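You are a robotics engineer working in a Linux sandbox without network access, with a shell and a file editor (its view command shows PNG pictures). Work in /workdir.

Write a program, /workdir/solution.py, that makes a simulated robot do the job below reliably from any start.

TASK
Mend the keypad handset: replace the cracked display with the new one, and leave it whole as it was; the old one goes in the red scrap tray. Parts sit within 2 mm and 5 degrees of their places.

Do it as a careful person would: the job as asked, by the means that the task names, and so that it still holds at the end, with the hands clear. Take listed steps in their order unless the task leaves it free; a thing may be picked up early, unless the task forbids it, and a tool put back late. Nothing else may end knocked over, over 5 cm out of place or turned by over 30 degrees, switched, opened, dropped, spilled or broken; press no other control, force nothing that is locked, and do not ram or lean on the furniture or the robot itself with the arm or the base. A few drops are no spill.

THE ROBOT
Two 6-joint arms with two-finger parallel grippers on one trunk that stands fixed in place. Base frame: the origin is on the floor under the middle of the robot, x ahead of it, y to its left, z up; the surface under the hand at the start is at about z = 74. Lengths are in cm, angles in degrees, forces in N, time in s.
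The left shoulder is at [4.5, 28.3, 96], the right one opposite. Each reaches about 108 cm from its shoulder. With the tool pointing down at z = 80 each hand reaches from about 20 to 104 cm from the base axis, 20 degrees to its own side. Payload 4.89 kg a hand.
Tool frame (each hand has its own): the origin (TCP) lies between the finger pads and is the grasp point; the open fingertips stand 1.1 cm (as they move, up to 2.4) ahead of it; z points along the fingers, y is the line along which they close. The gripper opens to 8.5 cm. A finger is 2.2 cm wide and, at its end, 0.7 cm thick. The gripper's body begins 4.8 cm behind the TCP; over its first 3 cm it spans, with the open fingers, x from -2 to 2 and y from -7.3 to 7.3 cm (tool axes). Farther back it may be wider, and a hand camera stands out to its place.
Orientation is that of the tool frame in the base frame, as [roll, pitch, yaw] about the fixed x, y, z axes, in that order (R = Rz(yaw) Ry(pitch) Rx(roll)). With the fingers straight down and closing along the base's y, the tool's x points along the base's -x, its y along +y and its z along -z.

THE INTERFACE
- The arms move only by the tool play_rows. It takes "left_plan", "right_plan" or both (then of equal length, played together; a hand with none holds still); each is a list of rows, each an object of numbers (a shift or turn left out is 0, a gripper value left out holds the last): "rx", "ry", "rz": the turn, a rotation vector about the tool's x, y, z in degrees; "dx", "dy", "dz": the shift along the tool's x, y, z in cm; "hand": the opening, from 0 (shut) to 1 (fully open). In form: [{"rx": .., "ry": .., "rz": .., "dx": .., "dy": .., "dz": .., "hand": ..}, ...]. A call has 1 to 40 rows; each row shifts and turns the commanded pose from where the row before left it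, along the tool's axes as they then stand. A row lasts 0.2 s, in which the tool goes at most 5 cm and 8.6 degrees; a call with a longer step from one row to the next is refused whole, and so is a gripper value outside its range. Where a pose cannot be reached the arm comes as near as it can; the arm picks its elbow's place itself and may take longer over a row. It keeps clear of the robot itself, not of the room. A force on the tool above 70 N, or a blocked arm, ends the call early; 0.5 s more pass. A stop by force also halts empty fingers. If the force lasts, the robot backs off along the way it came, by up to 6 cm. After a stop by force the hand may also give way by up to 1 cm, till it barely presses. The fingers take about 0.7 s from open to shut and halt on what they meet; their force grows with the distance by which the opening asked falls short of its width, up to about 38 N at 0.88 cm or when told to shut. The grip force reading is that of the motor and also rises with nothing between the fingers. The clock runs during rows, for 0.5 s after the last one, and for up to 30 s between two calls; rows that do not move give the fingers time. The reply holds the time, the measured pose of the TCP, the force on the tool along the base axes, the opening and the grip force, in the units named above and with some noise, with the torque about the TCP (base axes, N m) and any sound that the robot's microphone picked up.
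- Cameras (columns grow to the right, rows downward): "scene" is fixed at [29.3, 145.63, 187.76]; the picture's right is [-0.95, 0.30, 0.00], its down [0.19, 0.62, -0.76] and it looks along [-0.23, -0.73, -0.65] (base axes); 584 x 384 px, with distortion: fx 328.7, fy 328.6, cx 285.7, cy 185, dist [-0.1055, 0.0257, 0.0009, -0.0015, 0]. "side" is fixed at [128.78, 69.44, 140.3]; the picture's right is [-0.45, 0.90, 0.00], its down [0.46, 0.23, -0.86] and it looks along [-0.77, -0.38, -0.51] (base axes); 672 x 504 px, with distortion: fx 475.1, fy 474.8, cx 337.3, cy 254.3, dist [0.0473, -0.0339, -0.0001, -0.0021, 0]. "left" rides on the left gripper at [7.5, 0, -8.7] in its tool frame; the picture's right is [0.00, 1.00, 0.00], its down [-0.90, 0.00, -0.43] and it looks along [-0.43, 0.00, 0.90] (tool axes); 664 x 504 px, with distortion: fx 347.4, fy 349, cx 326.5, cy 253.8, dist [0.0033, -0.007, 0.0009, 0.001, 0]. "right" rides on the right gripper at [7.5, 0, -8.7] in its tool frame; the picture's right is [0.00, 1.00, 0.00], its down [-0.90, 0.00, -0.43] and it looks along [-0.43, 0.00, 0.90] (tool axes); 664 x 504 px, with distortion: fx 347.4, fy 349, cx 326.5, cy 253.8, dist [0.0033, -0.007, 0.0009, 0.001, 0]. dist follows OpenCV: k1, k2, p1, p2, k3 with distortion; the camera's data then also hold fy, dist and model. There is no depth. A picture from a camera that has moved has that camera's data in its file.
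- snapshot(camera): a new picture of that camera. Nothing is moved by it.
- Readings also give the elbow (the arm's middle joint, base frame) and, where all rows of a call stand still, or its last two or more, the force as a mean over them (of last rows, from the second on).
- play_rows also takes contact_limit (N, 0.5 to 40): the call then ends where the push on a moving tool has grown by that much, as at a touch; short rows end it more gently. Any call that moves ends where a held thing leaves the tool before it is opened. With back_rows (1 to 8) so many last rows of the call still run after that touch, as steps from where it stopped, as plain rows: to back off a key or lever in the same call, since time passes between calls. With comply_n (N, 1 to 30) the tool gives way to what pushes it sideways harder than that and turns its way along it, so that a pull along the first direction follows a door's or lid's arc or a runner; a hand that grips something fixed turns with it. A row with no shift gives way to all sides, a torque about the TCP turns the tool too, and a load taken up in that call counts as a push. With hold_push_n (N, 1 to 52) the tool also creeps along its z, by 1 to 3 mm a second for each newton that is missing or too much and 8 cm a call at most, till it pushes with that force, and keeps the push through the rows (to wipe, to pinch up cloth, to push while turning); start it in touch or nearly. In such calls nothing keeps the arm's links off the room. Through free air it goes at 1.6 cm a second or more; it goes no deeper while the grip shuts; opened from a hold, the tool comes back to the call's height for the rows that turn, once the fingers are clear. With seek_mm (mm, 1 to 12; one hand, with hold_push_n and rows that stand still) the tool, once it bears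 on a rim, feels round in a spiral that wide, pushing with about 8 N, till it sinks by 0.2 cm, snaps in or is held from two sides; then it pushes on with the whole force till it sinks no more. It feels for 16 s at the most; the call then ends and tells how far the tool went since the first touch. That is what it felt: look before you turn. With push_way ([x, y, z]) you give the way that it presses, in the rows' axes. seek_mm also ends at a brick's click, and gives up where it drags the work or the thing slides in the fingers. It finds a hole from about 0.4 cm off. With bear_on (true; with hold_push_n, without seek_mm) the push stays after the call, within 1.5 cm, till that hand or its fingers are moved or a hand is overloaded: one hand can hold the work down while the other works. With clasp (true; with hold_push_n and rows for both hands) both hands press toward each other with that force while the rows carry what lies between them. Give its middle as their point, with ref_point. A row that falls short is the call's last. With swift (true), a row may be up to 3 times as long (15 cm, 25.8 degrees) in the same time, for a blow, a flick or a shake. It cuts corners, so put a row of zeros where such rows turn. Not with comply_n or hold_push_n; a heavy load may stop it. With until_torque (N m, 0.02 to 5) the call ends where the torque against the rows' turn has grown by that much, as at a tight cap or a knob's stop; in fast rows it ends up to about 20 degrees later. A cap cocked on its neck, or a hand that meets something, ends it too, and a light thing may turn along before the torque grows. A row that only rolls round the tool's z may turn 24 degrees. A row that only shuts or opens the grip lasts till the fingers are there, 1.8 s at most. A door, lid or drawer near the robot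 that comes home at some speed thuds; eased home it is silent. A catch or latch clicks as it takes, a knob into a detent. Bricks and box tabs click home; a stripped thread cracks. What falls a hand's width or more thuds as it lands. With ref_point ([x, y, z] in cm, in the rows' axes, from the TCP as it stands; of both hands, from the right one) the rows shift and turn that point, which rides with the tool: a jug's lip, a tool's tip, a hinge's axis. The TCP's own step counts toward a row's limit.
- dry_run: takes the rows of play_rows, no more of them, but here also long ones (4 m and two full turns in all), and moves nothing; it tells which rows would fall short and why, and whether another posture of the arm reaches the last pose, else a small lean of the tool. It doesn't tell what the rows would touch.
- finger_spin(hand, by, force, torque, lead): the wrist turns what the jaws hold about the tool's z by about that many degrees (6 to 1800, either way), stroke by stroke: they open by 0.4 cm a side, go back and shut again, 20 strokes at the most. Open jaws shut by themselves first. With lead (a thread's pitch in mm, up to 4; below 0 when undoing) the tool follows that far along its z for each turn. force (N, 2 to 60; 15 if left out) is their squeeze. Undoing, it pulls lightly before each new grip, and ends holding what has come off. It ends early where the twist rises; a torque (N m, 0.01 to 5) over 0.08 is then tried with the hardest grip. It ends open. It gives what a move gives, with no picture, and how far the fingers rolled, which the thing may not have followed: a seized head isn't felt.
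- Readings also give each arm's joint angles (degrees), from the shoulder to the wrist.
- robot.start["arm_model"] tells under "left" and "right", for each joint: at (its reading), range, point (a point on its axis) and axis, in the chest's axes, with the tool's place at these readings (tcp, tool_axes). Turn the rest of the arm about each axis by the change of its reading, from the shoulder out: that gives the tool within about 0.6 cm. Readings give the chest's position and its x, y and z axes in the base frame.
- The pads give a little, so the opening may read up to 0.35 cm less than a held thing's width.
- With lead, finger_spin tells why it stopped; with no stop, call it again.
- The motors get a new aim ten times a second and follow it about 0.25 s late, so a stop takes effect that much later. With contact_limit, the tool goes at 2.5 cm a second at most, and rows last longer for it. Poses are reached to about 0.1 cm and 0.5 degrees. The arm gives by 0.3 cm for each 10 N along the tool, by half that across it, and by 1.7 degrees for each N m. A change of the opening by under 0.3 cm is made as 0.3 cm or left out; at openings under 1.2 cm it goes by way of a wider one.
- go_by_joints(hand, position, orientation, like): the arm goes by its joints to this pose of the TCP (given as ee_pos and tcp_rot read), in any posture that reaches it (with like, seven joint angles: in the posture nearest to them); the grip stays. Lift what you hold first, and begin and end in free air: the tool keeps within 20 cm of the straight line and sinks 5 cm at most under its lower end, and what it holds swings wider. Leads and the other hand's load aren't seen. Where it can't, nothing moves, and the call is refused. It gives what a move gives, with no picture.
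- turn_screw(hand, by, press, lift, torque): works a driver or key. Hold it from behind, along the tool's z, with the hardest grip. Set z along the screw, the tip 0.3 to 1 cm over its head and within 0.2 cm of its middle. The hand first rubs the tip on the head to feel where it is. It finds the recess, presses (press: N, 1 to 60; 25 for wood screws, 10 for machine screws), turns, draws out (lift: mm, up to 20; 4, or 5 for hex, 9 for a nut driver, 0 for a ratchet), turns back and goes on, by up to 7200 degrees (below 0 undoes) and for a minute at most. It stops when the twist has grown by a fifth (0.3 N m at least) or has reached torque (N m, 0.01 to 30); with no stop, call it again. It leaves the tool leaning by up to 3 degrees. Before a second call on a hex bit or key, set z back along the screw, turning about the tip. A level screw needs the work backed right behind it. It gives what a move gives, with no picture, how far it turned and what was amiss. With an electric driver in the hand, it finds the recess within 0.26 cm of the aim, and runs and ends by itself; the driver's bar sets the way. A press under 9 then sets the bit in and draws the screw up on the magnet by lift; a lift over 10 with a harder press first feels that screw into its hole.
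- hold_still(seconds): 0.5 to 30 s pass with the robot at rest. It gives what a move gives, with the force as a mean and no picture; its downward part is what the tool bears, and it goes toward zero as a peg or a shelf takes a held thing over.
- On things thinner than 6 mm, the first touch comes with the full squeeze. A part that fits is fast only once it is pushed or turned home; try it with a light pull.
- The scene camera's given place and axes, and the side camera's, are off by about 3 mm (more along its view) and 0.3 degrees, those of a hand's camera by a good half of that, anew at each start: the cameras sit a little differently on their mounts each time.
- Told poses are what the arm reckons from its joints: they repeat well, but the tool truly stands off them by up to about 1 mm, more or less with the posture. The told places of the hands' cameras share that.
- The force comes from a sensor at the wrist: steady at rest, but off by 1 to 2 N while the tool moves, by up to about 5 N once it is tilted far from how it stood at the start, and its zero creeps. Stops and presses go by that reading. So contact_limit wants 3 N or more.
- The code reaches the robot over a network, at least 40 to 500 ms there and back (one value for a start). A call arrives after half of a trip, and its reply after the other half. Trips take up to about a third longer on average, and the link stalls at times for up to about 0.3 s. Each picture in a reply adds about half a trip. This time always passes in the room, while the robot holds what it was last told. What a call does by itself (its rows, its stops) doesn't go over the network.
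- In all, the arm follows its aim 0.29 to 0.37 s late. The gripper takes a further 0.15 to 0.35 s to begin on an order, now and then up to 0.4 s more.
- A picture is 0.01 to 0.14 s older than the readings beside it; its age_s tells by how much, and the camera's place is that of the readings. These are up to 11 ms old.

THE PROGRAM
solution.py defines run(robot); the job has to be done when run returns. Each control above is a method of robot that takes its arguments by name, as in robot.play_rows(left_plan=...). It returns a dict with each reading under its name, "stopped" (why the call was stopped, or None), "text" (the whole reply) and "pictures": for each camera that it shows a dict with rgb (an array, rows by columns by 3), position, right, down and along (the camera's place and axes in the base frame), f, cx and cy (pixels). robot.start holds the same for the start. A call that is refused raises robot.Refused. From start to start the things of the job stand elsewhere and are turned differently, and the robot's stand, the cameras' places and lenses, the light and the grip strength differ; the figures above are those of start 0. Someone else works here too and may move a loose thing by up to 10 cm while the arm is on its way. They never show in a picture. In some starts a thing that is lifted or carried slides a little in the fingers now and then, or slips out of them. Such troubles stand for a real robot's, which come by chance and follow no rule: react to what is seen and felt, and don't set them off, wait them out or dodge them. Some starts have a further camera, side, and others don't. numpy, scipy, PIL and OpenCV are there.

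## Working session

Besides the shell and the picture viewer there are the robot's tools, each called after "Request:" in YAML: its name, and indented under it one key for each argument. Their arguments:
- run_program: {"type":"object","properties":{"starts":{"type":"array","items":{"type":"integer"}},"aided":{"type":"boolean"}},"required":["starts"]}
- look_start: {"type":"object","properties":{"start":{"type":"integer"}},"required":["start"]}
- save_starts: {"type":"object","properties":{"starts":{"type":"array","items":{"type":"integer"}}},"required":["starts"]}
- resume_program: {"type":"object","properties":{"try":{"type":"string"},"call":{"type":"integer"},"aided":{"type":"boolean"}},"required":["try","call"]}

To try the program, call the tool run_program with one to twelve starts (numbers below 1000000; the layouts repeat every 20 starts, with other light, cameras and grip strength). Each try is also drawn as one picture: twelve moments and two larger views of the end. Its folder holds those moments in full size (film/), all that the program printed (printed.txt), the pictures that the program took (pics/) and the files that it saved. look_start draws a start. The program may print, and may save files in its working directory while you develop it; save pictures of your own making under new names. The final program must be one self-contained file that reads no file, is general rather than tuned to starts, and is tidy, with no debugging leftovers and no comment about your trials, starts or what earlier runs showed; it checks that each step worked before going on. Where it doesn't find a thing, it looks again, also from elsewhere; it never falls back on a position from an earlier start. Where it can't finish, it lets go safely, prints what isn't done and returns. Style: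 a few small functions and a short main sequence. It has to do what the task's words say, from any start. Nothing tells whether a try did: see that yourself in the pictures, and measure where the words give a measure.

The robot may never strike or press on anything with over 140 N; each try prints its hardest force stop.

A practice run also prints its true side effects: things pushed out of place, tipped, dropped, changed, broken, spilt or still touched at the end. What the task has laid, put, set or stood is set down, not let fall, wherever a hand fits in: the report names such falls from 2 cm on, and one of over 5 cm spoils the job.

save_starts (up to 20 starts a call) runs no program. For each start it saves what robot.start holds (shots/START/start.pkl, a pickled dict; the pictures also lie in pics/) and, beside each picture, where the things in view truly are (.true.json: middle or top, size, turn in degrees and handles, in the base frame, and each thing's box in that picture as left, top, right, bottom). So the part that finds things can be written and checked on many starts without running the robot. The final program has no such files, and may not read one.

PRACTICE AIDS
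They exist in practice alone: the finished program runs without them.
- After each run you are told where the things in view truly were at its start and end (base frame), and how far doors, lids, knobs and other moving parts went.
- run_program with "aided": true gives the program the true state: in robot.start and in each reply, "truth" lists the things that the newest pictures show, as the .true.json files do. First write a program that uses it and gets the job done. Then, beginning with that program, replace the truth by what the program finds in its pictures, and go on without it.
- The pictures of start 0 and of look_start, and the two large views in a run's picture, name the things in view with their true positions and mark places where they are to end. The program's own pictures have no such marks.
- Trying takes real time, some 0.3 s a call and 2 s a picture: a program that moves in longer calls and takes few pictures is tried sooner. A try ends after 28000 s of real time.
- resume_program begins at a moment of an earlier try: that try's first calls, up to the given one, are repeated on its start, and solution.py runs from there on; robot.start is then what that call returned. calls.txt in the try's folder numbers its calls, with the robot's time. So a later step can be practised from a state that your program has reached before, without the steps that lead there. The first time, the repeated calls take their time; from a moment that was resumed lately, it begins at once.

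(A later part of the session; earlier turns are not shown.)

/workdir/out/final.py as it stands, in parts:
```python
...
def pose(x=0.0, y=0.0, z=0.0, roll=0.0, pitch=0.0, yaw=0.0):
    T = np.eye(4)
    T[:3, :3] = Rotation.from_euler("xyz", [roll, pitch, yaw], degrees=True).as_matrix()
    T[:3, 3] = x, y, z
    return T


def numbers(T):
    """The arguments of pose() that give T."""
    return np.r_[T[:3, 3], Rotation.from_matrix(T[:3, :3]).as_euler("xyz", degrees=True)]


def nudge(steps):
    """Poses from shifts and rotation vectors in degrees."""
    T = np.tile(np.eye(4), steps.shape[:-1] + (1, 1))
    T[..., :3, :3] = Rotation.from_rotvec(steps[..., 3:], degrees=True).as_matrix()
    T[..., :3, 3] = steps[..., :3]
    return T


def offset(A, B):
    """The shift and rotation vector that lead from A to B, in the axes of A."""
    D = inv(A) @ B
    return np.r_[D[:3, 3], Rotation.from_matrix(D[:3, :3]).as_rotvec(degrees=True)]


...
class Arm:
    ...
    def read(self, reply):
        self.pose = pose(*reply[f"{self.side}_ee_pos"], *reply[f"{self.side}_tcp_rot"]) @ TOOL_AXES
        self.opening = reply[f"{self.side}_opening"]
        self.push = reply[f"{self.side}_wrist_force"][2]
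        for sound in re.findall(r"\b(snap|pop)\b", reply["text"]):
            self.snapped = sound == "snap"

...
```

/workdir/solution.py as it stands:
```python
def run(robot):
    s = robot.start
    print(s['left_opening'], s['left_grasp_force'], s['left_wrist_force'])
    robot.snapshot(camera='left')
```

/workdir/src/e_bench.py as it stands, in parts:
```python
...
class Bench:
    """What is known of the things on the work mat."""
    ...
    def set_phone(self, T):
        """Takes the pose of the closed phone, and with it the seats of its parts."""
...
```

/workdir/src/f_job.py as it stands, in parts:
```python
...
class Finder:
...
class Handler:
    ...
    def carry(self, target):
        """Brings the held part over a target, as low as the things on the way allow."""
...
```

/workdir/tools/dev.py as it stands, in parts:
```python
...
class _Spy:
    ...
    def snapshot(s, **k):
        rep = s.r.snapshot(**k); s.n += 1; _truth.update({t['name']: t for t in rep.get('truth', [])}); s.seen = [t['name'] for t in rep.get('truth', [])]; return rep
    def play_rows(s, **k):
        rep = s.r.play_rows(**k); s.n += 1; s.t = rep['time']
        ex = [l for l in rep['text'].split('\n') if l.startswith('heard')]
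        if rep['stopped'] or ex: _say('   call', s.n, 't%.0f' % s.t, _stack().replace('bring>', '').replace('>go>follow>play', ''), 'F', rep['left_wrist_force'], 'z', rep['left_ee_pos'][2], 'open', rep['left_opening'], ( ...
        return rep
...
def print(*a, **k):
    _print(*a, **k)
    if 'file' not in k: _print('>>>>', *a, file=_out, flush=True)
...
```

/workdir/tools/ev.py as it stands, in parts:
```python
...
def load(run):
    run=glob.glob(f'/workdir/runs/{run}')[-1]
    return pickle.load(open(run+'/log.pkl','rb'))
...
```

```bash
cd /workdir && cat src/f_job.py; cat tools/build.sh
```

```text
# ------------------------------------------------------------------ finding things

SURVEY_HEIGHT = 106
SURVEY_PLACES = [(50, 3, 0), (60, 5, -30), (50, 22, 0), (50, -14, -30), (38, 5, 0)]
OVERVIEWS = [(-3, 0, 0), (-12, 12, 0), (-12, -12, 0), (2, 12, 30), (2, -12, -30), (-14, 0, 60), (-14, 0, -60)]
CONVINCING, BEYOND_DOUBT = 0.72, 0.86


class Finder:
    def __init__(self, arm, bench):
        self.arm, self.bench = arm, bench

    @property
    def safe_height(self):
        return self.bench.floor + 9.5

    def look_from(self, T):
        with suppress(Mishap):
            self.arm.travel(T, self.safe_height)
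        return self.arm.look()

    def overview(self, x, y, turn):
        return self.bench.phone @ pose(x, y, 20, 0, 15, turn)

    def find_phone(self):
        for x, y, yaw in SURVEY_PLACES:
            self.arm.travel(pose(x, y, SURVEY_HEIGHT, 0, 20, yaw), SURVEY_HEIGHT + 6)
            view = self.arm.look()
            places = grid(spaced(x - 30, x + 35, 0.4), spaced(y - 35, y + 35, 0.4), [75, 79, 83])
            for rough in rough_poses(view, COVER, places, LEANS[0]):
                T, quality = settle(view, COVER, rough, (1, 1, 3, 0.5, 0.5, 10))
                around = view.pixels(placed(T, ring(11, 7, -HOLDER_HEIGHT)))
                if quality > CONVINCING and view.tones["blue"][view.index(around)].mean() > 0.45:
                    return T
        raise Unfinished("the phone isn't to be seen")

    def survey(self):
        """Finds the phone, the new display and the tray, and a place on the mat for each part."""
        bench = self.bench
        bench.set_phone(self.find_phone())
        views = [self.look_from(self.overview(*where)) for where in OVERVIEWS[:3]]
        self.arm.calibrate(views)
        bench.overviews = [View(view.lens, view.hand @ self.arm.mount, view.hand, FULL_OPENING) for view in views]
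        self.find(bench.cover)
        bench.set_phone(bench.cover.pose)
        for thing in (bench.tray, bench.new):
            thing.pose = self.sight(bench.overviews[0], thing)
            self.find(thing)
        bench.things.append(Thing("display rest", REST, pose=bench.new.pose))
        bench.plan_spots()

    def is_plausible(self, view, thing, T):
        slack = 0.06 * norm(view.camera[:3, 3] - T[:3, 3])
        if not -slack < T[2, 3] - self.bench.floor < 7:
            return False
        if thing.face_down:
            return self.bench.is_in_plain_view(thing, T, view.camera)
        return thing.cracked is None or thing.cracked == (cracks(view, T) > 0.09)

    def choose(self, view, thing, fits):
        """The pose of the first fit that is beyond doubt, else of the best convincing one, else None."""
        chosen, needed = None, CONVINCING
        for T, quality in fits:
            if quality > needed and self.is_plausible(view, thing, T):
                chosen, needed = T, quality
                if quality > BEYOND_DOUBT:
                    break
        return chosen

    def track(self, view, thing, guess):
        """The thing's pose close to a guess, or None."""
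        return self.choose(view, thing, fits_near(view, thing.shape, guess))

    def sight(self, view, thing):
        """The thing's pose anywhere in the picture, or None."""
        close = [] if thing.pose is None else fits_near(view, thing.shape, thing.pose)
        anywhere = fits_among(view, thing.shape, self.bench.places(thing.shape.heights))
        return self.choose(view, thing, chain(close, anywhere))

    def over(self, T):
        """The hand pose for a close look at a thing, from the side that it faces."""
        yaw = heading(-T[:2, 2]) if tilt_of(T) > 25 else yaw_of(self.bench.phone)
        return self.arm.eased(pose(*T[:2, 3], self.safe_height, yaw=yaw))

    def search(self, thing):
        """Looks from more and more places, until a close look confirms the thing's pose."""
        vantages = [self.overview(*where) for where in OVERVIEWS]
        if thing.pose is not None:
            above = self.over(thing.pose)
            aside = [self.arm.eased(above @ pose(yaw=turn)) for turn in (90, -90)]
            vantages = [above, above @ pose(1, 0, 4, 0, 22), vantages[0], *aside, *vantages[1:]]
        for vantage in vantages:
            for _ in range(3):
                view = self.look_from(vantage)
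                T = self.sight(view, thing)
                if T is None:
                    break
                thing.pose, vantage = T, self.over(T)
                if norm(offset(view.hand, vantage)[:3]) < 2.0:
                    return True
        return False

    def find(self, thing):
        """Renews the thing's pose. If it isn't seen, it may lie the other way up."""
        if self.arm.opening < FULL_OPENING - 0.3:
            self.arm.open_to(FULL_OPENING)
        for _ in range(2):
            if self.search(thing):
                return
            thing.face_down = thing.back is not None and not thing.face_down
        raise Unfinished(f"the {thing.name} isn't to be seen")


# ------------------------------------------------------------------ handling parts

PITCHES = (0, 15, -15, 30, -30, 50)


@dataclass
class Grip:
    hand: np.ndarray    # the hand's pose in the part's frame
    width: float
    opening: float


def possible_grips(shape, pitches):
    """All grips on a shape, each with how awkward it is and how much higher it may be taken."""
    for n, (middle, width, reach, leeway) in enumerate(shape.grips):
        for slack, turn, shift, pitch in product((1.2, 0.6), (0, 180), np.linspace(-reach, reach, 9), pitches):
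            tips = middle @ pose(yaw=turn) @ pose(shift, 0, 0.6 * abs(np.sin(np.radians(pitch))), pitch=pitch)
            cost = abs(shift) + abs(pitch) / 8 + 2 * (slack < 1) + 3 * bool(n or turn)
            yield cost, leeway, Grip(tips @ pose(z=fingertip(width)), width, width + slack)


class Handler:
    def __init__(self, arm, bench, finder):
        self.arm, self.bench, self.finder = arm, bench, finder
        self.held = self.width = self.in_hand = None
        self.tried = []    # the hand poses tried since a part was last taken

    def choose_grip(self, part, pitches):
        """The plainest grip for which the fingers find room."""
        relief, options = self.bench.relief(part, 0.1), []
        for cost, leeway, grip in possible_grips(part.shape, pitches):
            hand = part.pose @ grip.hand
            if tilt_of(hand) < 45 and self.arm.reaches(hand):
                lacking = max(0.0, 0.06 - relief.gap(placed(hand, closing_points(grip.width, grip.opening))))
                cost += tilt_of(hand) / 15 + 5 * lacking + 100 * max(0.0, lacking - leeway)
                cost += 6 * sum(near(hand, other, 2.0, 20) for other in self.tried)
                grip.hand = inv(part.pose) @ raised(hand, min(lacking, leeway))
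                options.append((grip, -cost))
        if not options:
            raise Unfinished(f"the {part.name} lies so that the hand can't take it")
        return best_of(options)[0]

    def look_at_lying(self, part):
        """Renews the pose of the part that the hand is closing in on. Returns the hand's pose.

        Shade or the phone can hide a part from here, so further tries trust the look from above.
        """
        view = self.arm.look()
        T = self.finder.track(view, part, part.pose)
        if T is not None and near(T, part.pose, 0.8, 8):
            part.pose = T
        elif len(self.tried) == 1:
            raise Mishap("it isn't where it was")
        return view.hand

    def holds(self):
        return self.held is not None and abs(self.arm.opening - self.width) < 0.4

    def look_at_held(self):
        """Renews the pose of the held part, which may have slid in the fingers."""
        view = self.arm.look()
        if not self.holds():
            raise Mishap("it has left the fingers")
        T = self.finder.track(view, self.held, view.hand @ self.in_hand)
        if T is not None:
            self.in_hand = inv(view.hand) @ T
        self.held.pose = view.hand @ self.in_hand

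    def pick(self, part, pitches=PITCHES):
        arm, grip = self.arm, self.choose_grip(part, pitches)
        self.tried.append(part.pose @ grip.hand)
        start = part.pose @ grip.hand @ pose(z=part.shape.skin[:, 2].max() + 0.3)
        arm.travel(raised(start, max(0.0, self.finder.safe_height - start[2, 3])), self.finder.safe_height)
        arm.open_to(grip.opening)
        if arm.feel(start, step=0.5):
            raise Mishap("something is in the fingers' way")
        arm.steer(self.look_at_lying(part), part.pose @ grip.hand)
        hand = self.look_at_lying(part)
        miss = offset(part.pose @ grip.hand, hand)
        if miss[2] > 0.25:
            raise Mishap("the fingers don't get down beside it")
        if norm(miss[:3]) > 0.08 or norm(miss[3:]) > 0.8:
            arm.steer(hand, part.pose @ grip.hand)
            hand = self.look_at_lying(part)
        self.held, self.width, self.in_hand = part, grip.width, inv(hand) @ part.pose
        fast = part is self.bench.cover and self.bench.is_seated(part, high=0.5)
        arm.open_to(grip.width - (0.9 if part is self.bench.cover else 0.7))
        if not self.holds():
            raise Mishap("the fingers didn't close on it")
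        self.tried, lay = [], part.pose[2, 3]
        arm.go(raised(arm.aim, 1.8 if fast else 1.0), step=0.2)
        self.look_at_held()
        if part.pose[2, 3] < lay + 0.5:
            raise Mishap("it didn't come up")

    def route(self, target):
        """Hand poses that bring the held part to a target. It goes lengthwise, which keeps it from tumbling if it slips."""
        arm, ends = self.arm, (self.held.pose, target)
        way, goal = target[:2, 3] - self.held.pose[:2, 3], target @ inv(self.in_hand)
        routes = [[arm.aim, *(pose(*T[:3, 3], yaw=heading(way) + turn) @ inv(self.in_hand) for T in ends), goal]
                  for turn in (0, 180) if norm(way) > 3]
        routes = [route for route in routes if all(map(arm.reaches, route[1:3]))] or [[arm.aim, goal]]
        stops = min(routes, key=lambda route: np.abs(np.diff([arm.twist(T) for T in route])).sum())
        return [arm.aim] + [T for a, b in zip(stops, stops[1:]) for T in arm.line(a, b, 1.5)]

    def carry(self, target):
        """Brings the held part over a target, as low as the things on the way allow."""
        arm, relief, path = self.arm, self.bench.relief(self.held, 0.8), self.route(target)
        load = placed(self.in_hand, self.held.shape.skin[::7])
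        points = np.r_[load, hand_points(self.width)]
        heights = [T[2, 3] + max(0.4 - relief.gap(placed(T, points)), self.bench.floor + 2.6 - placed(T, load)[:, 2].min())
                   for T in path]
        path = [raised(T, z - T[2, 3]) for T, z in zip(path, maximum_filter1d(heights, 3))]
        if path[0][2, 3] > arm.aim[2, 3] + 0.1:
            arm.go(path[0], step=0.8)
        arm.go(*path[1:], step=2.5)
        self.look_at_held()

    def release(self):
        arm, self.held = self.arm, None
        arm.go(arm.pose)
        arm.open_to(max(arm.opening, self.width) + 0.8)
        arm.go(raised(arm.aim, 1.5), step=0.5)

    def set_down(self, target):
        """Lowers the held part onto a flat target. Returns False if something is in the way."""
        self.arm.steer(self.held.pose, raised(target, 0.6), step=0.5)
        self.look_at_held()
        self.arm.steer(self.held.pose, target, step=0.1)
        self.look_at_held()
        return self.held.pose[2, 3] < target[2, 3] + 0.7

    def put_aside(self, part):
        bench = self.bench
        for _ in range(4):
            wish = part.pose if part.spot is None else part.spot
            turn = next(t for t in (0, 45, -45, 90, -90) if self.arm.reaches(
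                pose(*wish[:3, 3], yaw=yaw_of(bench.phone) + t) @ inv(self.in_hand)))
            spot = bench.free_spot(part, wish, turn)
            self.carry(spot)
            if self.set_down(spot):
                return self.release()
            bench.things.append(Thing("something", part.shape, pose=part.pose))
        raise Unfinished(f"there is no free place for the {part.name}")

    def turn_over(self, part):
        """Leans a face-down part past the upright and lets it tip onto its back. First it needs room."""
        arm, bench = self.arm, self.bench
        if not bench.lies_clear(part):
            self.pick(part)
            return self.put_aside(part)
        self.pick(part, pitches=[-35])
        spot = bench.free_spot(part, part.pose)
        outward = np.copysign(90, offset(bench.phone, spot)[1])
        self.carry(raised(spot, 5.0) @ pose(pitch=70, yaw=outward) @ self.in_hand)
        arm.feel(raised(arm.aim, bench.floor - placed(part.pose, part.shape.skin)[:, 2].min()), step=0.2)
        self.release()
        part.pose, part.face_down = spot, False

    def scrap(self, part):
        tray = self.bench.tray
        for _ in range(4):
            spots = [level(tray.pose, self.bench.floor + 0.4) @ pose(yaw=turn) for turn in range(0, 360, 90)]
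            spot = min(spots, key=lambda T: abs(self.arm.twist(T @ inv(self.in_hand)) - self.arm.twist(self.arm.aim)))
            self.carry(spot)
            if self.tray_stays() and self.set_down(spot) and self.tray_stays():
                return self.release()
        raise Mishap("the tray keeps moving")

    def tray_stays(self):
        tray = self.bench.tray
        before, now = tray.pose, self.finder.sight(self.arm.look(), tray)
        if now is None:
            raise Mishap("the tray is gone")
        tray.pose = now
        return norm(now[:2, 3] - before[:2, 3]) < 1.0

    def is_scrapped(self, part):
        with suppress(Mishap):
            self.tray_stays()
        return self.bench.is_in_tray(part)

    def suits_seat(self, part):
        """Whether the part lies in the fingers so that it can go into its seat."""
        hand = part.seat @ inv(self.in_hand)
        points = placed(hand, np.r_[hand_points(self.width), hand_points(self.width + 0.8)])
        return (self.arm.reaches(hand) and tilt_of(hand) < 12 and norm(offset(part.seat, hand)[:2]) < 1.6
                and self.bench.relief(part, 0.1).gap(points) > -0.05)

    def align(self, part, height):
        """Brings the held part exactly over its seat."""
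        wanted = raised(part.seat, height)
        for _ in range(3):
            touched = self.arm.steer(part.pose, wanted)
            self.look_at_held()
            miss = offset(wanted, part.pose)
            if touched or (norm(miss[:2]) < 0.07 and norm(miss[3:5]) < 0.9 and abs(miss[5]) < 0.5):
                return

    def seat(self, part):
        arm, is_cover = self.arm, part is self.bench.cover
        if self.suits_seat(part):
            self.carry(part.seat)
        for _ in range(3):
            if not self.suits_seat(part):
                break
            self.align(part, max(0.8, part.pose[2, 3] - part.seat[2, 3] - 0.2))
            self.align(part, 0.6)
            unloaded = arm.push
            arm.steer(part.pose, raised(part.seat, -0.4), step=0.1)
            arm.press(unloaded + 3)
            self.look_at_held()
            if is_cover and self.bench.is_seated(part, high=0.4):
                arm.press(unloaded + 40)
            if arm.snapped if is_cover else self.bench.is_seated(part):
                return self.release()
            arm.go(raised(arm.pose, 1.0), step=0.3)
            self.look_at_held()
        self.put_aside(part)

    def is_fitted(self, part):
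        return self.bench.is_seated(part) and (self.arm.snapped or part is not self.bench.cover)

    def free_hand(self):
        """Lays down what the hand still holds, on a free place if it can, and draws the hand up."""
        arm = self.arm
        if self.holds():
            with suppress(Mishap, Unfinished):
                self.put_aside(self.held)
        if self.holds():
            with suppress(Mishap):
                arm.feel(raised(arm.aim, -10))
            self.release()
        if self.held is not None:
            self.held.pose, self.held = arm.pose @ self.in_hand, None
        arm.go(raised(arm.aim, max(0.0, self.finder.safe_height - arm.aim[2, 3])), step=1.0)

    def bring(self, part, arrived, put, tries):
        """Moves a part with `put` until a look shows that it has arrived."""
        for tries_left in range(tries, -1, -1):
            self.finder.find(part)
            there = arrived(part)
            if there or not tries_left:
                return there
            try:
                if part.face_down:
                    self.turn_over(part)
                else:
                    self.pick(part)
                    put(part)
            except Mishap as mishap:
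                print(f"{part.name}: {mishap}")
                self.free_hand()


# ------------------------------------------------------------------ the job

def set_aside(handler, part):
    if not handler.bring(part, handler.bench.lies_ready, handler.put_aside, tries=8):
        raise Unfinished(f"the {part.name} can't be laid on the mat")


def throw_out(handler, part):
    if not handler.bring(part, handler.is_scrapped, handler.scrap, tries=8):
        raise Unfinished(f"the {part.name} doesn't get into the tray")


def fit_in(handler, part):
    """Seats a part. After trouble it waits on the mat while the layers below are checked again."""
    for _ in range(8):
        if handler.bring(part, handler.is_fitted, handler.seat, tries=1):
            return
        set_aside(handler, part)
        if part.below is not None:
            fit_in(handler, part.below)
    raise Unfinished(f"the {part.name} doesn't go into its place")


def park(arm):
    arm.travel(pose(35, -45, SURVEY_HEIGHT + 6), arm.pose[2, 3] + 8)


def run(robot):
    arm, bench = Arm(robot, "left"), Bench()
    finder = Finder(arm, bench)
    handler = Handler(arm, bench, finder)
    steps = [("take off", set_aside, part) for part in (bench.cover, bench.keys, bench.frame)]
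    steps += [("scrap", throw_out, bench.old)]
    steps += [("fit", fit_in, part) for part in (bench.new, bench.frame, bench.keys, bench.cover)]
    try:
        park(Arm(robot, "right"))
        finder.survey()
        while steps:
            _, action, part = steps[0]
            action(handler, part)
            del steps[0]
        print("The handset is mended.")
    except (Mishap, Unfinished) as trouble:
        print(f"Stopped: {trouble}. Not done:", ", ".join(f"{verb} the {part.name}" for verb, _, part in steps))
    with suppress(Mishap):
        handler.free_hand()
        arm.go(raised(arm.aim, 12))
#!/bin/bash
cd /workdir
cat src/*.py > out/final.py
if [ "$1" = final ]; then cp out/final.py solution.py; else cat out/final.py tools/dev.py "$@" > solution.py; fi
python -m py_compile solution.py && wc -l out/final.py
```

```bash
cd /workdir && cat tools/dev.py; echo ------; cat tools/chaos.py; echo ------; cat tools/small.py; echo -----; cat tools/show.py tools/seg.sh tools/ev.py tools/drops.py tools/stats.py; ls runs | tail -20
```

```text
# ================= development harness (not part of the final program) =================
import pickle as _pk, sys as _sys, time as _time, traceback as _tb
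np.set_printoptions(precision=2, suppress=True, linewidth=200)
_log, _truth, _out = [], {}, open('dev.txt', 'w')
def _say(*a): print(*a, file=_out, flush=True)
def _true(name):
    t = _truth.get({'scrap tray': 'red scrap tray'}.get(name, name))
    return None if t is None else (pose(*t['centre'][:2], t['foot_top_z'][0], yaw=t['yaw'] + 90), t['tilt'])
def _stack(): return '>'.join(f.name for f in _tb.extract_stack()[:-2] if f.name[0] not in '_<' and f.filename == _stack.__code__.co_filename and f.name != 'run')
class _Spy:
    def __init__(s, r): s.r, s.start, s.n, s.t = r, r.start, 0, 0
    def __getattr__(s, k): return getattr(s.r, k)
    def snapshot(s, **k):
        rep = s.r.snapshot(**k); s.n += 1; _truth.update({t['name']: t for t in rep.get('truth', [])}); s.seen = [t['name'] for t in rep.get('truth', [])]; return rep
    def play_rows(s, **k):
        rep = s.r.play_rows(**k); s.n += 1; s.t = rep['time']
        ex = [l for l in rep['text'].split('\n') if l.startswith('heard')]
        if rep['stopped'] or ex: _say('   call', s.n, 't%.0f' % s.t, _stack().replace('bring>', '').replace('>go>follow>play', ''), 'F', rep['left_wrist_force'], 'z', rep['left_ee_pos'][2], 'open', rep['left_opening'], (rep['stopped'] or '')[11:].replace('(left hand)','')[:40], *ex)
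        return rep
_look = Arm.look
def _spy_look(self):
    v = _look(self); pic = dict(v.lens); pic['rgb'] = cv2.imencode('.png', pic['rgb'], [cv2.IMWRITE_PNG_COMPRESSION, 1])[1]
    v.no = len(_log); _log.append(dict(tag=_stack(), pic=pic, camera=v.camera, hand=v.hand, open=self.opening, truth=dict(_truth), call=self.robot.n, seen=self.robot.seen, fits=[])); return v
Arm.look = _spy_look
def _wrap(name):
    f = getattr(Finder, name)
    def _w(self, view, thing, *a):
        t0 = _time.time(); T = f(self, view, thing, *a); no = getattr(view, 'no', -1)
        if name == 'track' and 'sight' in _stack(): return T
        s = 'NONE'; tr = _true(thing.name)
        if T is not None:
            q = fit(view, thing.shape, T, (.01,) * 6, 2)[1]
            s = 'q %.2f/%.2f at %s' % (q, likeness(view, thing.shape, T), offset(self.bench.phone, T))
            if thing.seat is not None and near(thing.seat, T, 2.5, 10): s = 'q %.2f/%.2f seat %s' % (q, likeness(view, thing.shape, T), offset(thing.seat, T))
            if tr: s += ' err %s' % offset(tr[0], T)[[0, 1, 2, 5]] + (' tilt %d/%d' % (tr[1], tilt_of(T)) if tr[1] else '')
            if no >= 0: _log[no]['fits'].append((thing.name, T))
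        elif tr: s += ' true %s tilt %s' % (offset(self.bench.phone, tr[0]), tr[1])
        _say('#%d c%d' % (no, _log[no]['call']), _stack().replace('bring>', '').replace('look_at_', ''), thing.name, s, '%.1fs' % (_time.time() - t0) if _time.time() - t0 > 1 else '')
        return T
    setattr(Finder, name, _w)
_wrap('track'); _wrap('sight')
_fs = Bench.free_spot
def _free_spot(self, part, *a):
    t0 = _time.time(); T = _fs(self, part, *a); _say('   spot', part.name, offset(self.phone, T)[[0, 1, 5]], '%.1fs' % (_time.time() - t0)); return T
Bench.free_spot = _free_spot
_cg = Handler.choose_grip
def _choose_grip(self, part, *a):
    t0 = _time.time(); g = _cg(self, part, *a); _say('   grip', part.name, numbers(g.hand), g.width, '%.1f' % g.opening, '%.1fs' % (_time.time() - t0)); return g
Handler.choose_grip = _choose_grip
_print = print
def print(*a, **k):
    _print(*a, **k)
    if 'file' not in k: _print('>>>>', *a, file=_out, flush=True)
_run = run
def run(robot):
    spy = _Spy(robot)
    try: _run(spy)
    finally:
        _pk.dump(_log, open('log.pkl', 'wb')); print('calls', spy.n, 'pictures', len(_log), 'time', spy.t)
------

# ---- simulated slips (development only) ----
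import os as _os
_CH = dict(p=0.75, most=2, parts=None)
_rng = np.random.default_rng()
_count, _H = {}, []
_hinit = Handler.__init__
def _hi(self, *a): _hinit(self, *a); _H.append(self)
Handler.__init__ = _hi
_follow = Arm.follow
def _chaos_follow(self, poses, **o):
    st = _stack()
    if not _H or 'carry' not in st or len(poses) < 4: return _follow(self, poses, **o)
    h = _H[0]; part = h.held; key = (part.name, st.split('>')[0])
    if _CH['parts'] and not any(p in part.name for p in _CH['parts']): return _follow(self, poses, **o)
    if _count.get(key, 0) >= _CH['most'] or _rng.random() > _CH['p']: return _follow(self, poses, **o)
    rel = h.bench.relief(part, 0.0); fine = [T for a, b in zip([self.aim] + poses, poses) for T in self.line(a, b, 0.25)]
    idx = np.cumsum([len(self.line(a, b, 0.25)) for a, b in zip([self.aim] + poses, poses)])
    def risky(T):
        P = T @ h.in_hand; c = rel.heights[rel.cells(P[:3, 3])]; pts = placed(P, part.shape.skin[::5]); return rel.heights[rel.cells(pts)].max() > c + 1.2
    ok = [i for i, T in enumerate(fine) if risky(T)]
    if not ok: return _follow(self, poses, **o)
    i = int(_rng.choice(ok)); k = int(np.searchsorted(idx, i + 1)); _count[key] = _count.get(key, 0) + 1
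    _follow(self, poses[:k] + [fine[i]], **o)
    _say('   DROP', part.name, 'from', offset(h.bench.phone, self.pose @ h.in_hand)[[0, 1, 2, 5]])
    self.open_to(h.width + 1.0); self.go(raised(self.aim, 0.5)); self.open_to(h.width - 0.7)
    raise Mishap('simulated slip')
Arm.follow = _chaos_follow
------
_CH.update(p=0.9, most=2, parts=['key', 'display'])
-----
exec(open('/workdir/tools/ev.py').read())
# show.py scale run:idx,idx-idx ...
S=float(sys.argv[1]); ims=[]
for a in sys.argv[2:]:
    run,ids=a.split(':'); log=load(run)
    for p in ids.split(','):
        lo,_,hi=p.partition('~')
        for i in range(int(lo),int(hi or lo)+1):
            if i<len(log): e=log[i]; ims.append(draw(view_of(e),e['fits'],S,text=f"{run} #{i} {e['tag'][-34:]}"))
sheet(ims)
#!/bin/bash
# seg.sh run from-pattern lines
grep -m1 -A"$3" -e "$2" /workdir/runs/$1/dev.txt | sed 's/  */ /g; s/ err \[[^]]*\]//' | cut -c1-150
import sys,glob,pickle; sys.path.insert(0,'/workdir/tools')
exec(''.join(open(f).read() for f in sorted(glob.glob('/workdir/src/*.py'))))
np.set_printoptions(precision=2,suppress=True,linewidth=170)
def load(run):
    run=glob.glob(f'/workdir/runs/{run}')[-1]
    return pickle.load(open(run+'/log.pkl','rb'))
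def view_of(e,mask=True):
    pic=dict(e['pic']); pic['rgb']=cv2.imdecode(pic['rgb'],1)
    return View(pic,e['camera'],e['hand'],e['open'] if mask else 0)
def true_pose(t): return pose(*t['centre'][:2],t['foot_top_z'][0],yaw=t['yaw']+90)
SH={'front cover':COVER,'inner frame':FRAME,'key mat':KEYS,'cracked display':DISPLAY,'new display':DISPLAY,'red scrap tray':TRAY,'scrap tray':TRAY}
def draw(view,fits,S=1,crop=None,text=''):
    im=(255*(np.clip(view.rgb,0,255)/255)**.85)[...,::-1].astype(np.uint8)
    im=cv2.resize(im,None,fx=S,fy=S,interpolation=cv2.INTER_CUBIC if S>=1 else cv2.INTER_AREA)
    for shape,T in fits:
        if isinstance(shape,str): shape=SH[shape]
        points,out,seen,strength=match_edges(view,shape,T,2); uv=view.pixels(placed(T,points))
        for a,b,s in zip(uv,seen,strength):
            cv2.circle(im,tuple(((a+.5)*S*16-8).astype(int)),14,(0,255,0) if s>.5 and norm(a-b)<.8 else (0,0,255),-1,cv2.LINE_AA,4)
    if crop is not None: c=(np.array(crop)*S).astype(int); im=im[c[1]:c[3],c[0]:c[2]].copy()
    cv2.putText(im,text,(4,14),0,0.45,(0,255,255),1)
    return im
def sheet(ims,name='/workdir/out/a.png',width=1800):
    rows=[[]]
    for im in ims:
        if sum(i.shape[1] for i in rows[-1])+im.shape[1]>width and rows[-1]: rows.append([])
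        rows[-1].append(im[:,:width])
    out=[]; width=max(sum(i.shape[1] for i in r) for r in rows)
    for r in rows:
        h=max(i.shape[0] for i in r); x=np.hstack([np.pad(i,((0,h-i.shape[0]),(0,0),(0,0))) for i in r]); out.append(np.pad(x,((0,0),(0,width-x.shape[1]),(0,0))))
    cv2.imwrite(name,np.vstack(out))
import sys,glob,re
for r in sorted(sum((glob.glob('/workdir/runs/'+a) for a in sys.argv[1:]),[])):
    L=open(r+'/dev.txt').read().split('\n'); print('==',r[14:])
    for i,l in enumerate(L):
        if 'DROP' in l or ('left the tool' in l and 'call' in l):
            n=next((x for x in L[i+1:] if x.startswith('#')),'')
            print(re.sub(r'\s+',' ',l.strip())[:62],'=>',re.sub(r'\s+',' ',re.sub(r' c\d+ \S+ (key mat|\w+ \w+)| err \[.*?\]','',n))[:90])
        elif l.startswith('>>>>') and 'slip' not in l and 'left the tool' not in l and 'calls' not in l: print('   ',l[:100])
import sys,glob,re,numpy as np,collections
np.set_printoptions(precision=2,suppress=True,linewidth=170)
Q=collections.defaultdict(list); S=collections.defaultdict(list); snap=[]
for r in sorted(sum((glob.glob('/workdir/runs/'+a) for a in sys.argv[1:]),[])):
    for l in open(r+'/dev.txt'):
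        m=re.match(r'#(\S+) c\d+ (\S+) (key mat|\w+ \w+) q (\S+)/(\S+) (seat|at) \[(.*?)\]( err \[(.*?)\])?( tilt (\d+))?',l)
        if 'NONE' in l and 'lying' not in l: print(r[14:],l[:130].strip())
        if 'heard: snap' in l: snap.append(float(re.search(r'F \[.*, (\S+)\]',l).group(1)))
        elif 'heard' in l and 'pop' not in l: print(r[14:],l[:150].strip())
        if not m or m[1]=='-1': continue
        e=np.array(m[9].split(),float) if m[9] else np.zeros(4)
        if m[11] and int(m[11])>1: e[2]=0
        Q[m[3],m[2].split('>')[-1]].append([float(m[4])*float(m[5])**(1/3),*abs(e[:3]),abs((e[3]+45)%90-45)])
        if m[2]=='fit_in>find' and m[6]=='seat': S[m[3]].append(np.array(m[7].split(),float))
for k,v in sorted(Q.items()): v=np.array(v); print(k,len(v),'qmin %.2f'%v[:,0].min(),'errmax',v[:,1:].max(0))
for k,v in S.items(): v=np.array(v); v=v[np.abs(v[:,:2]).max(1)<.3]; print(k,len(v),'mean',v.mean(0),'max',np.abs(v).max(0))
print('snap',np.sort(snap))
017_start23
017_start24
017_start25
017_start26
017_start27
017_start28
017_start29
018_start0
018_start7
019_start2
019_start27
020_start40
020_start41
020_start45
020_start47
021_start60
021_start65
021_start66
021_start67
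022_start66
```

```bash
cd /workdir && sed -n '/#170/,/#200/p' runs/021_start67/dev.txt | head -80
```

```text
#170 c523 fit_in>seat>align>held key mat q 0.98/0.94 seat [-0.02 -0.05  0.6  -0.12  0.   -0.06] err [ 0.02 -0.02  0.01 -0.16] 
   call 524 t923 fit_in>seat>steer>feel F [-0.2, 0.9, -0.2] z 80.83 open 3.75 row 10 : the force on the tool changed b
#171 c527 fit_in>seat>held key mat q 1.00/0.94 seat [-0.   -0.07 -0.03 -0.17  0.23 -0.06] err [ 0.03  0.05 -0.03 -0.16] 
#172 c533 fit_in>find>search key mat q 1.00/1.00 seat [ 0.01 -0.07 -0.01 -0.27  0.48 -0.08] err [ 0.04  0.05 -0.01 -0.18] 
#173 c535 fit_in>find>search front cover q 0.95/1.00 at [-10.92  16.96  -3.39  -0.21   0.22   0.63] err [ 0.01 -0.01  0.01 -0.47] 
   grip front cover [-0.    0.    2.24  0.    0.    0.  ] 5.6 6.8 0.1s
#174 c539 fit_in>pick>lying front cover q 1.00/1.00 at [-10.9   17.    -3.41  -0.06   0.02   0.65] err [ 0.03  0.04 -0.01 -0.44] 
#175 c541 fit_in>pick>lying front cover q 1.00/0.99 at [-10.89  16.96  -3.43  -0.14   0.03   0.65] err [ 0.04 -0.   -0.02 -0.45] 
#176 c544 fit_in>pick>held front cover q 1.00/0.99 at [-10.9   16.98  -2.47  -0.02   0.03   0.59] err [ 0.03  0.02  0.03 -0.5 ] 
#177 c547 fit_in>seat>carry>held front cover NONE true [-2.1   0.18  1.4   0.    0.   -3.9 ] tilt 78 
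   call 548 t965 fit_in>seat>align>steer>feel F [-0.5, 0.3, 1.6] z 82.1 open 5.61 row 1 : the force on the tool changed by
#178 c549 fit_in>seat>align>held front cover NONE true [-2.1   0.18  1.4   0.    0.   -3.9 ] tilt 78 
   call 550 t967 fit_in>seat>align>steer>feel F [-0.3, 1.4, 0.3] z 82.11 open 5.61 row 2 : the force on the tool changed by
#179 c551 fit_in>seat>align>held front cover NONE true [-2.1   0.28  1.4   0.    0.   -3.9 ] tilt 78 
   call 552 t969 fit_in>seat>steer>feel F [0.1, 0.9, 0.6] z 82.1 open 5.61 row 4 : the force on the tool changed by
#180 c555 fit_in>seat>held front cover NONE true [-2.    0.38  1.4   0.    0.   -3.9 ] tilt 78 
#181 c557 fit_in>seat>held front cover NONE true [-2.1   0.38  2.4   0.    0.   -3.9 ] tilt 78 
#182 c559 fit_in>seat>align>held front cover NONE true [-2.1   0.08  2.2   0.    0.   -3.9 ] tilt 78 
#183 c561 fit_in>seat>align>held front cover NONE true [-2.2   0.18  2.2   0.    0.   -3.9 ] tilt 78 
   call 562 t981 fit_in>seat>align>steer>feel F [0.3, 1.4, 1.2] z 82.11 open 5.61 row 5 : the force on the tool changed by
#184 c563 fit_in>seat>align>held front cover NONE true [-2.2   0.18  1.4   0.    0.   -3.9 ] tilt 78 
   call 564 t983 fit_in>seat>steer>feel F [0.3, 1.2, 0.8] z 82.11 open 5.61 row 4 : the force on the tool changed by
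#185 c567 fit_in>seat>held front cover NONE true [-2.1   0.18  1.4   0.    0.   -3.9 ] tilt 78 
#186 c569 fit_in>seat>held front cover NONE true [-2.2   0.08  2.4   0.    0.   -3.9 ] tilt 78 
#187 c571 fit_in>seat>align>held front cover NONE true [-2.2   0.08  2.2   0.    0.   -3.9 ] tilt 78 
   call 572 t992 fit_in>seat>align>steer>feel F [-0.2, 0.9, -0.3] z 82.07 open 5.61 row 5 : the force on the tool changed by
#188 c573 fit_in>seat>align>held front cover NONE true [-2.2   0.08  1.4   0.    0.   -3.9 ] tilt 78 
   call 574 t995 fit_in>seat>steer>feel F [-0.4, 1.1, 0.1] z 82.07 open 5.61 row 3 : the force on the tool changed by
#189 c577 fit_in>seat>held front cover NONE true [-2.3   0.08  1.4   0.    0.   -2.9 ] tilt 78 
#190 c579 fit_in>seat>held front cover NONE true [-2.2   0.18  2.5   0.    0.   -2.9 ] tilt 78 
   spot front cover [-11.  17.   0.] 0.3s
   call 580 t1006 fit_in>seat>put_aside>carry F [0.1, 0.3, -0.6] z 79.15 open 4.68 row 25 : the held thing left the tool; t
>>>> front cover: stopped in row 25 (left hand): the held thing left the tool; the commanded pose is now the measured one
#191 c584 fit_in>find>search front cover q 0.90/1.00 at [-14.7   21.07  -3.49  -0.25   0.34 -52.27] err [ 0.02  0.04 -0.09 -0.36] 
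#192 c586 fit_in>find>search front cover q 0.95/1.00 at [-14.71  21.03  -3.46  -0.87  -0.   -52.53] err [ 0.04  0.01 -0.05 -0.63] 
#193 c588 fit_in>set_aside>find>search front cover q 0.97/0.99 at [-14.72  21.04  -3.46  -1.03   0.11 -52.53] err [ 0.03  0.   -0.05 -0.63] 
#194 c590 fit_in>fit_in>find>search key mat q 1.00/1.00 seat [-0.09  0.03 -0.04 -0.16  0.36  0.12] err [ 0.04 -0.05 -0.04  0.02] 
#195 c592 fit_in>find>search front cover q 0.96/1.00 at [-14.71  21.07  -3.44  -0.95  -0.05 -52.58] err [ 0.    0.03 -0.04 -0.68] 
   grip front cover [ 0.    0.    2.24 -0.    0.   -0.  ] 5.6 6.8 0.1s
>>>> front cover: the arm fell short of its aim
#196 c599 fit_in>find>search front cover q 0.98/1.00 at [-14.72  21.03  -3.48  -0.94  -0.11 -52.53] err [ 0.04  0.   -0.07 -0.63] 
#197 c601 fit_in>set_aside>find>search front cover q 0.98/1.00 at [-14.72  21.03  -3.47  -0.88  -0.1  -52.54] err [ 0.04 -0.   -0.07 -0.64] 
#198 c603 fit_in>fit_in>find>search key mat q 1.00/1.00 seat [-0.08  0.02 -0.04 -0.08  0.46  0.13] err [ 0.06 -0.05 -0.04  0.03] 
#199 c605 fit_in>find>search front cover q 0.98/1.00 at [-14.71  21.03  -3.48  -0.83  -0.02 -52.51] err [ 0.04  0.01 -0.07 -0.61] 
   grip front cover [-2.5  -0.    2.24  0.    0.    0.  ] 5.6 6.8 0.2s
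>>>> front cover: the arm fell short of its aim
#200 c612 fit_in>find>search front cover q 0.98/0.99 at [-14.7   21.04  -3.46  -0.87   0.1  -52.49] err [ 0.03  0.02 -0.05 -0.59] 
```

```bash
cd /workdir && python tools/show.py 0.8 021_start67:175~178,190,191 && grep -n "" runs/021_start67/calls.txt | sed -n '542,549p' | cut -c1-260
```

```text
542:542 951.0 s play_rows
543:543 953.2 s play_rows
544:544 953.5 s snapshot
545:545 955.6 s play_rows
546:546 963.1 s play_rows
547:547 963.4 s snapshot
548:548 965.0 s play_rows
549:549 965.3 s snapshot
```

View /workdir/out/a.png

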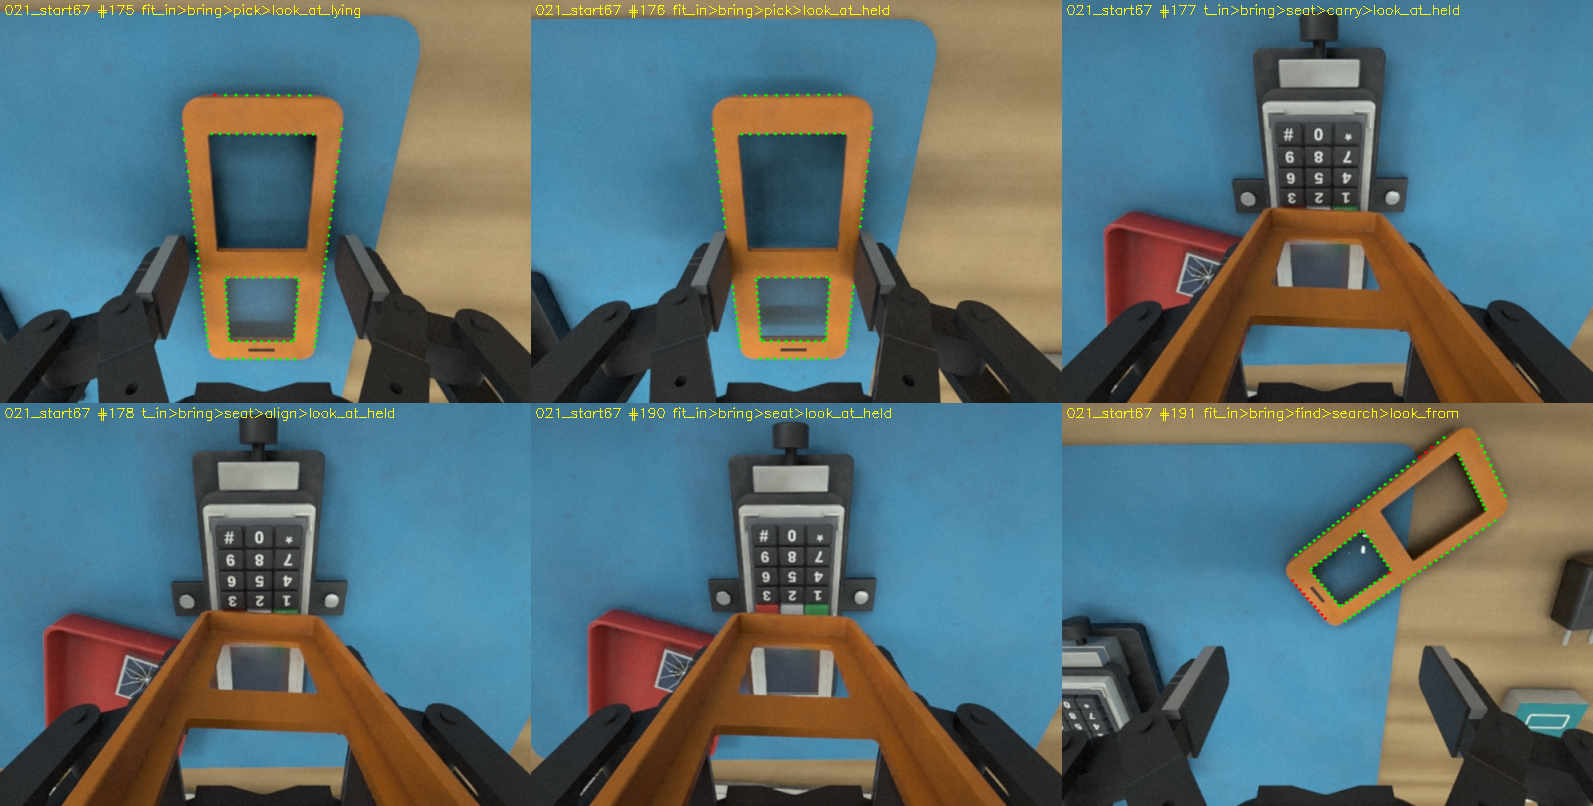

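```bash
cd /workdir && cat > out/mk_probe.py <<'EOF'
exec(open('/workdir/tools/ev.py').read())
log=load('021_start67')
e=log[176]; T=e['fits'][0][1]
print('hand',numbers(e['hand']),'part',numbers(T))
# phone pose from the logged offset
ph=T@inv(nudge(np.array([-10.9,16.98,-2.47,-0.02,0.03,0.59])))
print('phone',numbers(ph))
for k,t in e['truth'].items(): print(k,t['centre'],t['yaw'],t['tilt'])
EOF
python out/mk_probe.py; sed -n '/#173/,/#177/p' runs/021_start67/dev.txt | cut -c1-170; ls runs/021_start67 runs/021_start67/film; cat runs/021_start67/printed.txt
```

```text
hand [33.96 27.53 77.37 -0.23  0.06  0.32] part [33.93 27.52 75.13 -0.02  0.03  0.5 ]
phone [44.8  10.52 77.6  -0.    0.   -0.09]
new display [47.8, 10.5, 77.9] -90.0 0
inner frame [44.8, 10.5, 78.1] -90.0 0
key mat [41.9, 10.4, 78.7] -90.0 0
phone body [44.8, 10.5, 77.4] -90.0 0
front cover [33.9, 27.5, 75.7] -89.0 0
cracked display [51.4, 2.7, 74.8] 156.0 0
#173 c535 fit_in>find>search front cover q 0.95/1.00 at [-10.92  16.96  -3.39  -0.21   0.22   0.63] err [ 0.01 -0.01  0.01 -0.47] 
   grip front cover [-0.    0.    2.24  0.    0.    0.  ] 5.6 6.8 0.1s
#174 c539 fit_in>pick>lying front cover q 1.00/1.00 at [-10.9   17.    -3.41  -0.06   0.02   0.65] err [ 0.03  0.04 -0.01 -0.44] 
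#175 c541 fit_in>pick>lying front cover q 1.00/0.99 at [-10.89  16.96  -3.43  -0.14   0.03   0.65] err [ 0.04 -0.   -0.02 -0.45] 
#176 c544 fit_in>pick>held front cover q 1.00/0.99 at [-10.9   16.98  -2.47  -0.02   0.03   0.59] err [ 0.03  0.02  0.03 -0.5 ] 
#177 c547 fit_in>seat>carry>held front cover NONE true [-2.1   0.18  1.4   0.    0.   -3.9 ] tilt 78 
runs/021_start67:
calls.txt
dev.txt
film
film.png
log.pkl
pics
printed.txt
solution.py

runs/021_start67/film:
00_0s.png
01_43s.png
02_80s.png
03_134s.png
04_197s.png
05_274s.png
06_382s.png
07_531s.png
08_692s.png
09_857s.png
10_1006s.png
11_1168s.png
key mat: simulated slip
key mat: the arm fell short of its aim
key mat: the fingers didn't close on it
key mat: the fingers didn't close on it
key mat: simulated slip
cracked display: simulated slip
new display: simulated slip
new display: simulated slip
key mat: simulated slip
key mat: it isn't where it was
key mat: the fingers didn't close on it
key mat: simulated slip
key mat: the arm fell short of its aim
front cover: stopped in row 25 (left hand): the held thing left the tool; the commanded pose is now the measured one
front cover: the arm fell short of its aim
front cover: the arm fell short of its aim
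The handset is mended.
calls 678 pictures 222 time 1168.0Traceback (most recent call last):
  File "/workdir/out/mk_probe.py", line 8, in <module>
    for k,t in e['truth'].items(): print(k,t['centre'],t['yaw'],t['tilt'])
                                           ~^^^^^^^^^^
KeyError: 'centre'
```

```bash
cd /workdir && cat > out/probe_tail.py <<'EOF'

def run(robot):
    np.set_printoptions(precision=2, suppress=True, linewidth=200)
    rep = robot.snapshot(camera="left")
    robot.start.update(rep)
    arm, bench = Arm(robot, "left"), Bench()
    finder = Finder(arm, bench); h = Handler(arm, bench, finder)
    bench.set_phone(pose(44.8, 10.52, 77.6, yaw=-0.09))
    bench.new.pose = bench.new.seat; bench.old.pose = pose(51.4, 2.7, 74.6)
    bench.tray.pose = pose(50, 0, 74.2)
    c = bench.cover; c.pose = pose(33.93, 27.52, 75.13, -0.02, 0.03, 0.5)
    h.held, h.width, h.in_hand = c, 5.6, inv(arm.pose) @ c.pose
    follow = Arm.follow
    def f(self, poses, **o):
        leg = [self.aim] + poses
        steps = [offset(a @ TOOL_AXES, b @ TOOL_AXES).tolist() for a, b in zip(leg, leg[1:])]
        rows = [dict(zip(("dx", "dy", "dz", "rx", "ry", "rz"), step)) for step in steps]
        print(robot.dry_run(left_plan=rows[:40])["text"][:900])
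        for i, T in enumerate(poses):
            r = robot.play_rows(left_plan=[rows[i]]); self.read(r); self.aim = T
            print(i, numbers(T)[[0, 1, 2, 5]], offset(T, self.pose), r["left_wrist_force"], np.round(r["left_joint angles"]), r["stopped"])
    Arm.follow = f
    h.carry(c.seat)
    print(numbers(h.in_hand))
EOF
cat src/*.py out/probe_tail.py > solution.py
```

```text
(no output)
```

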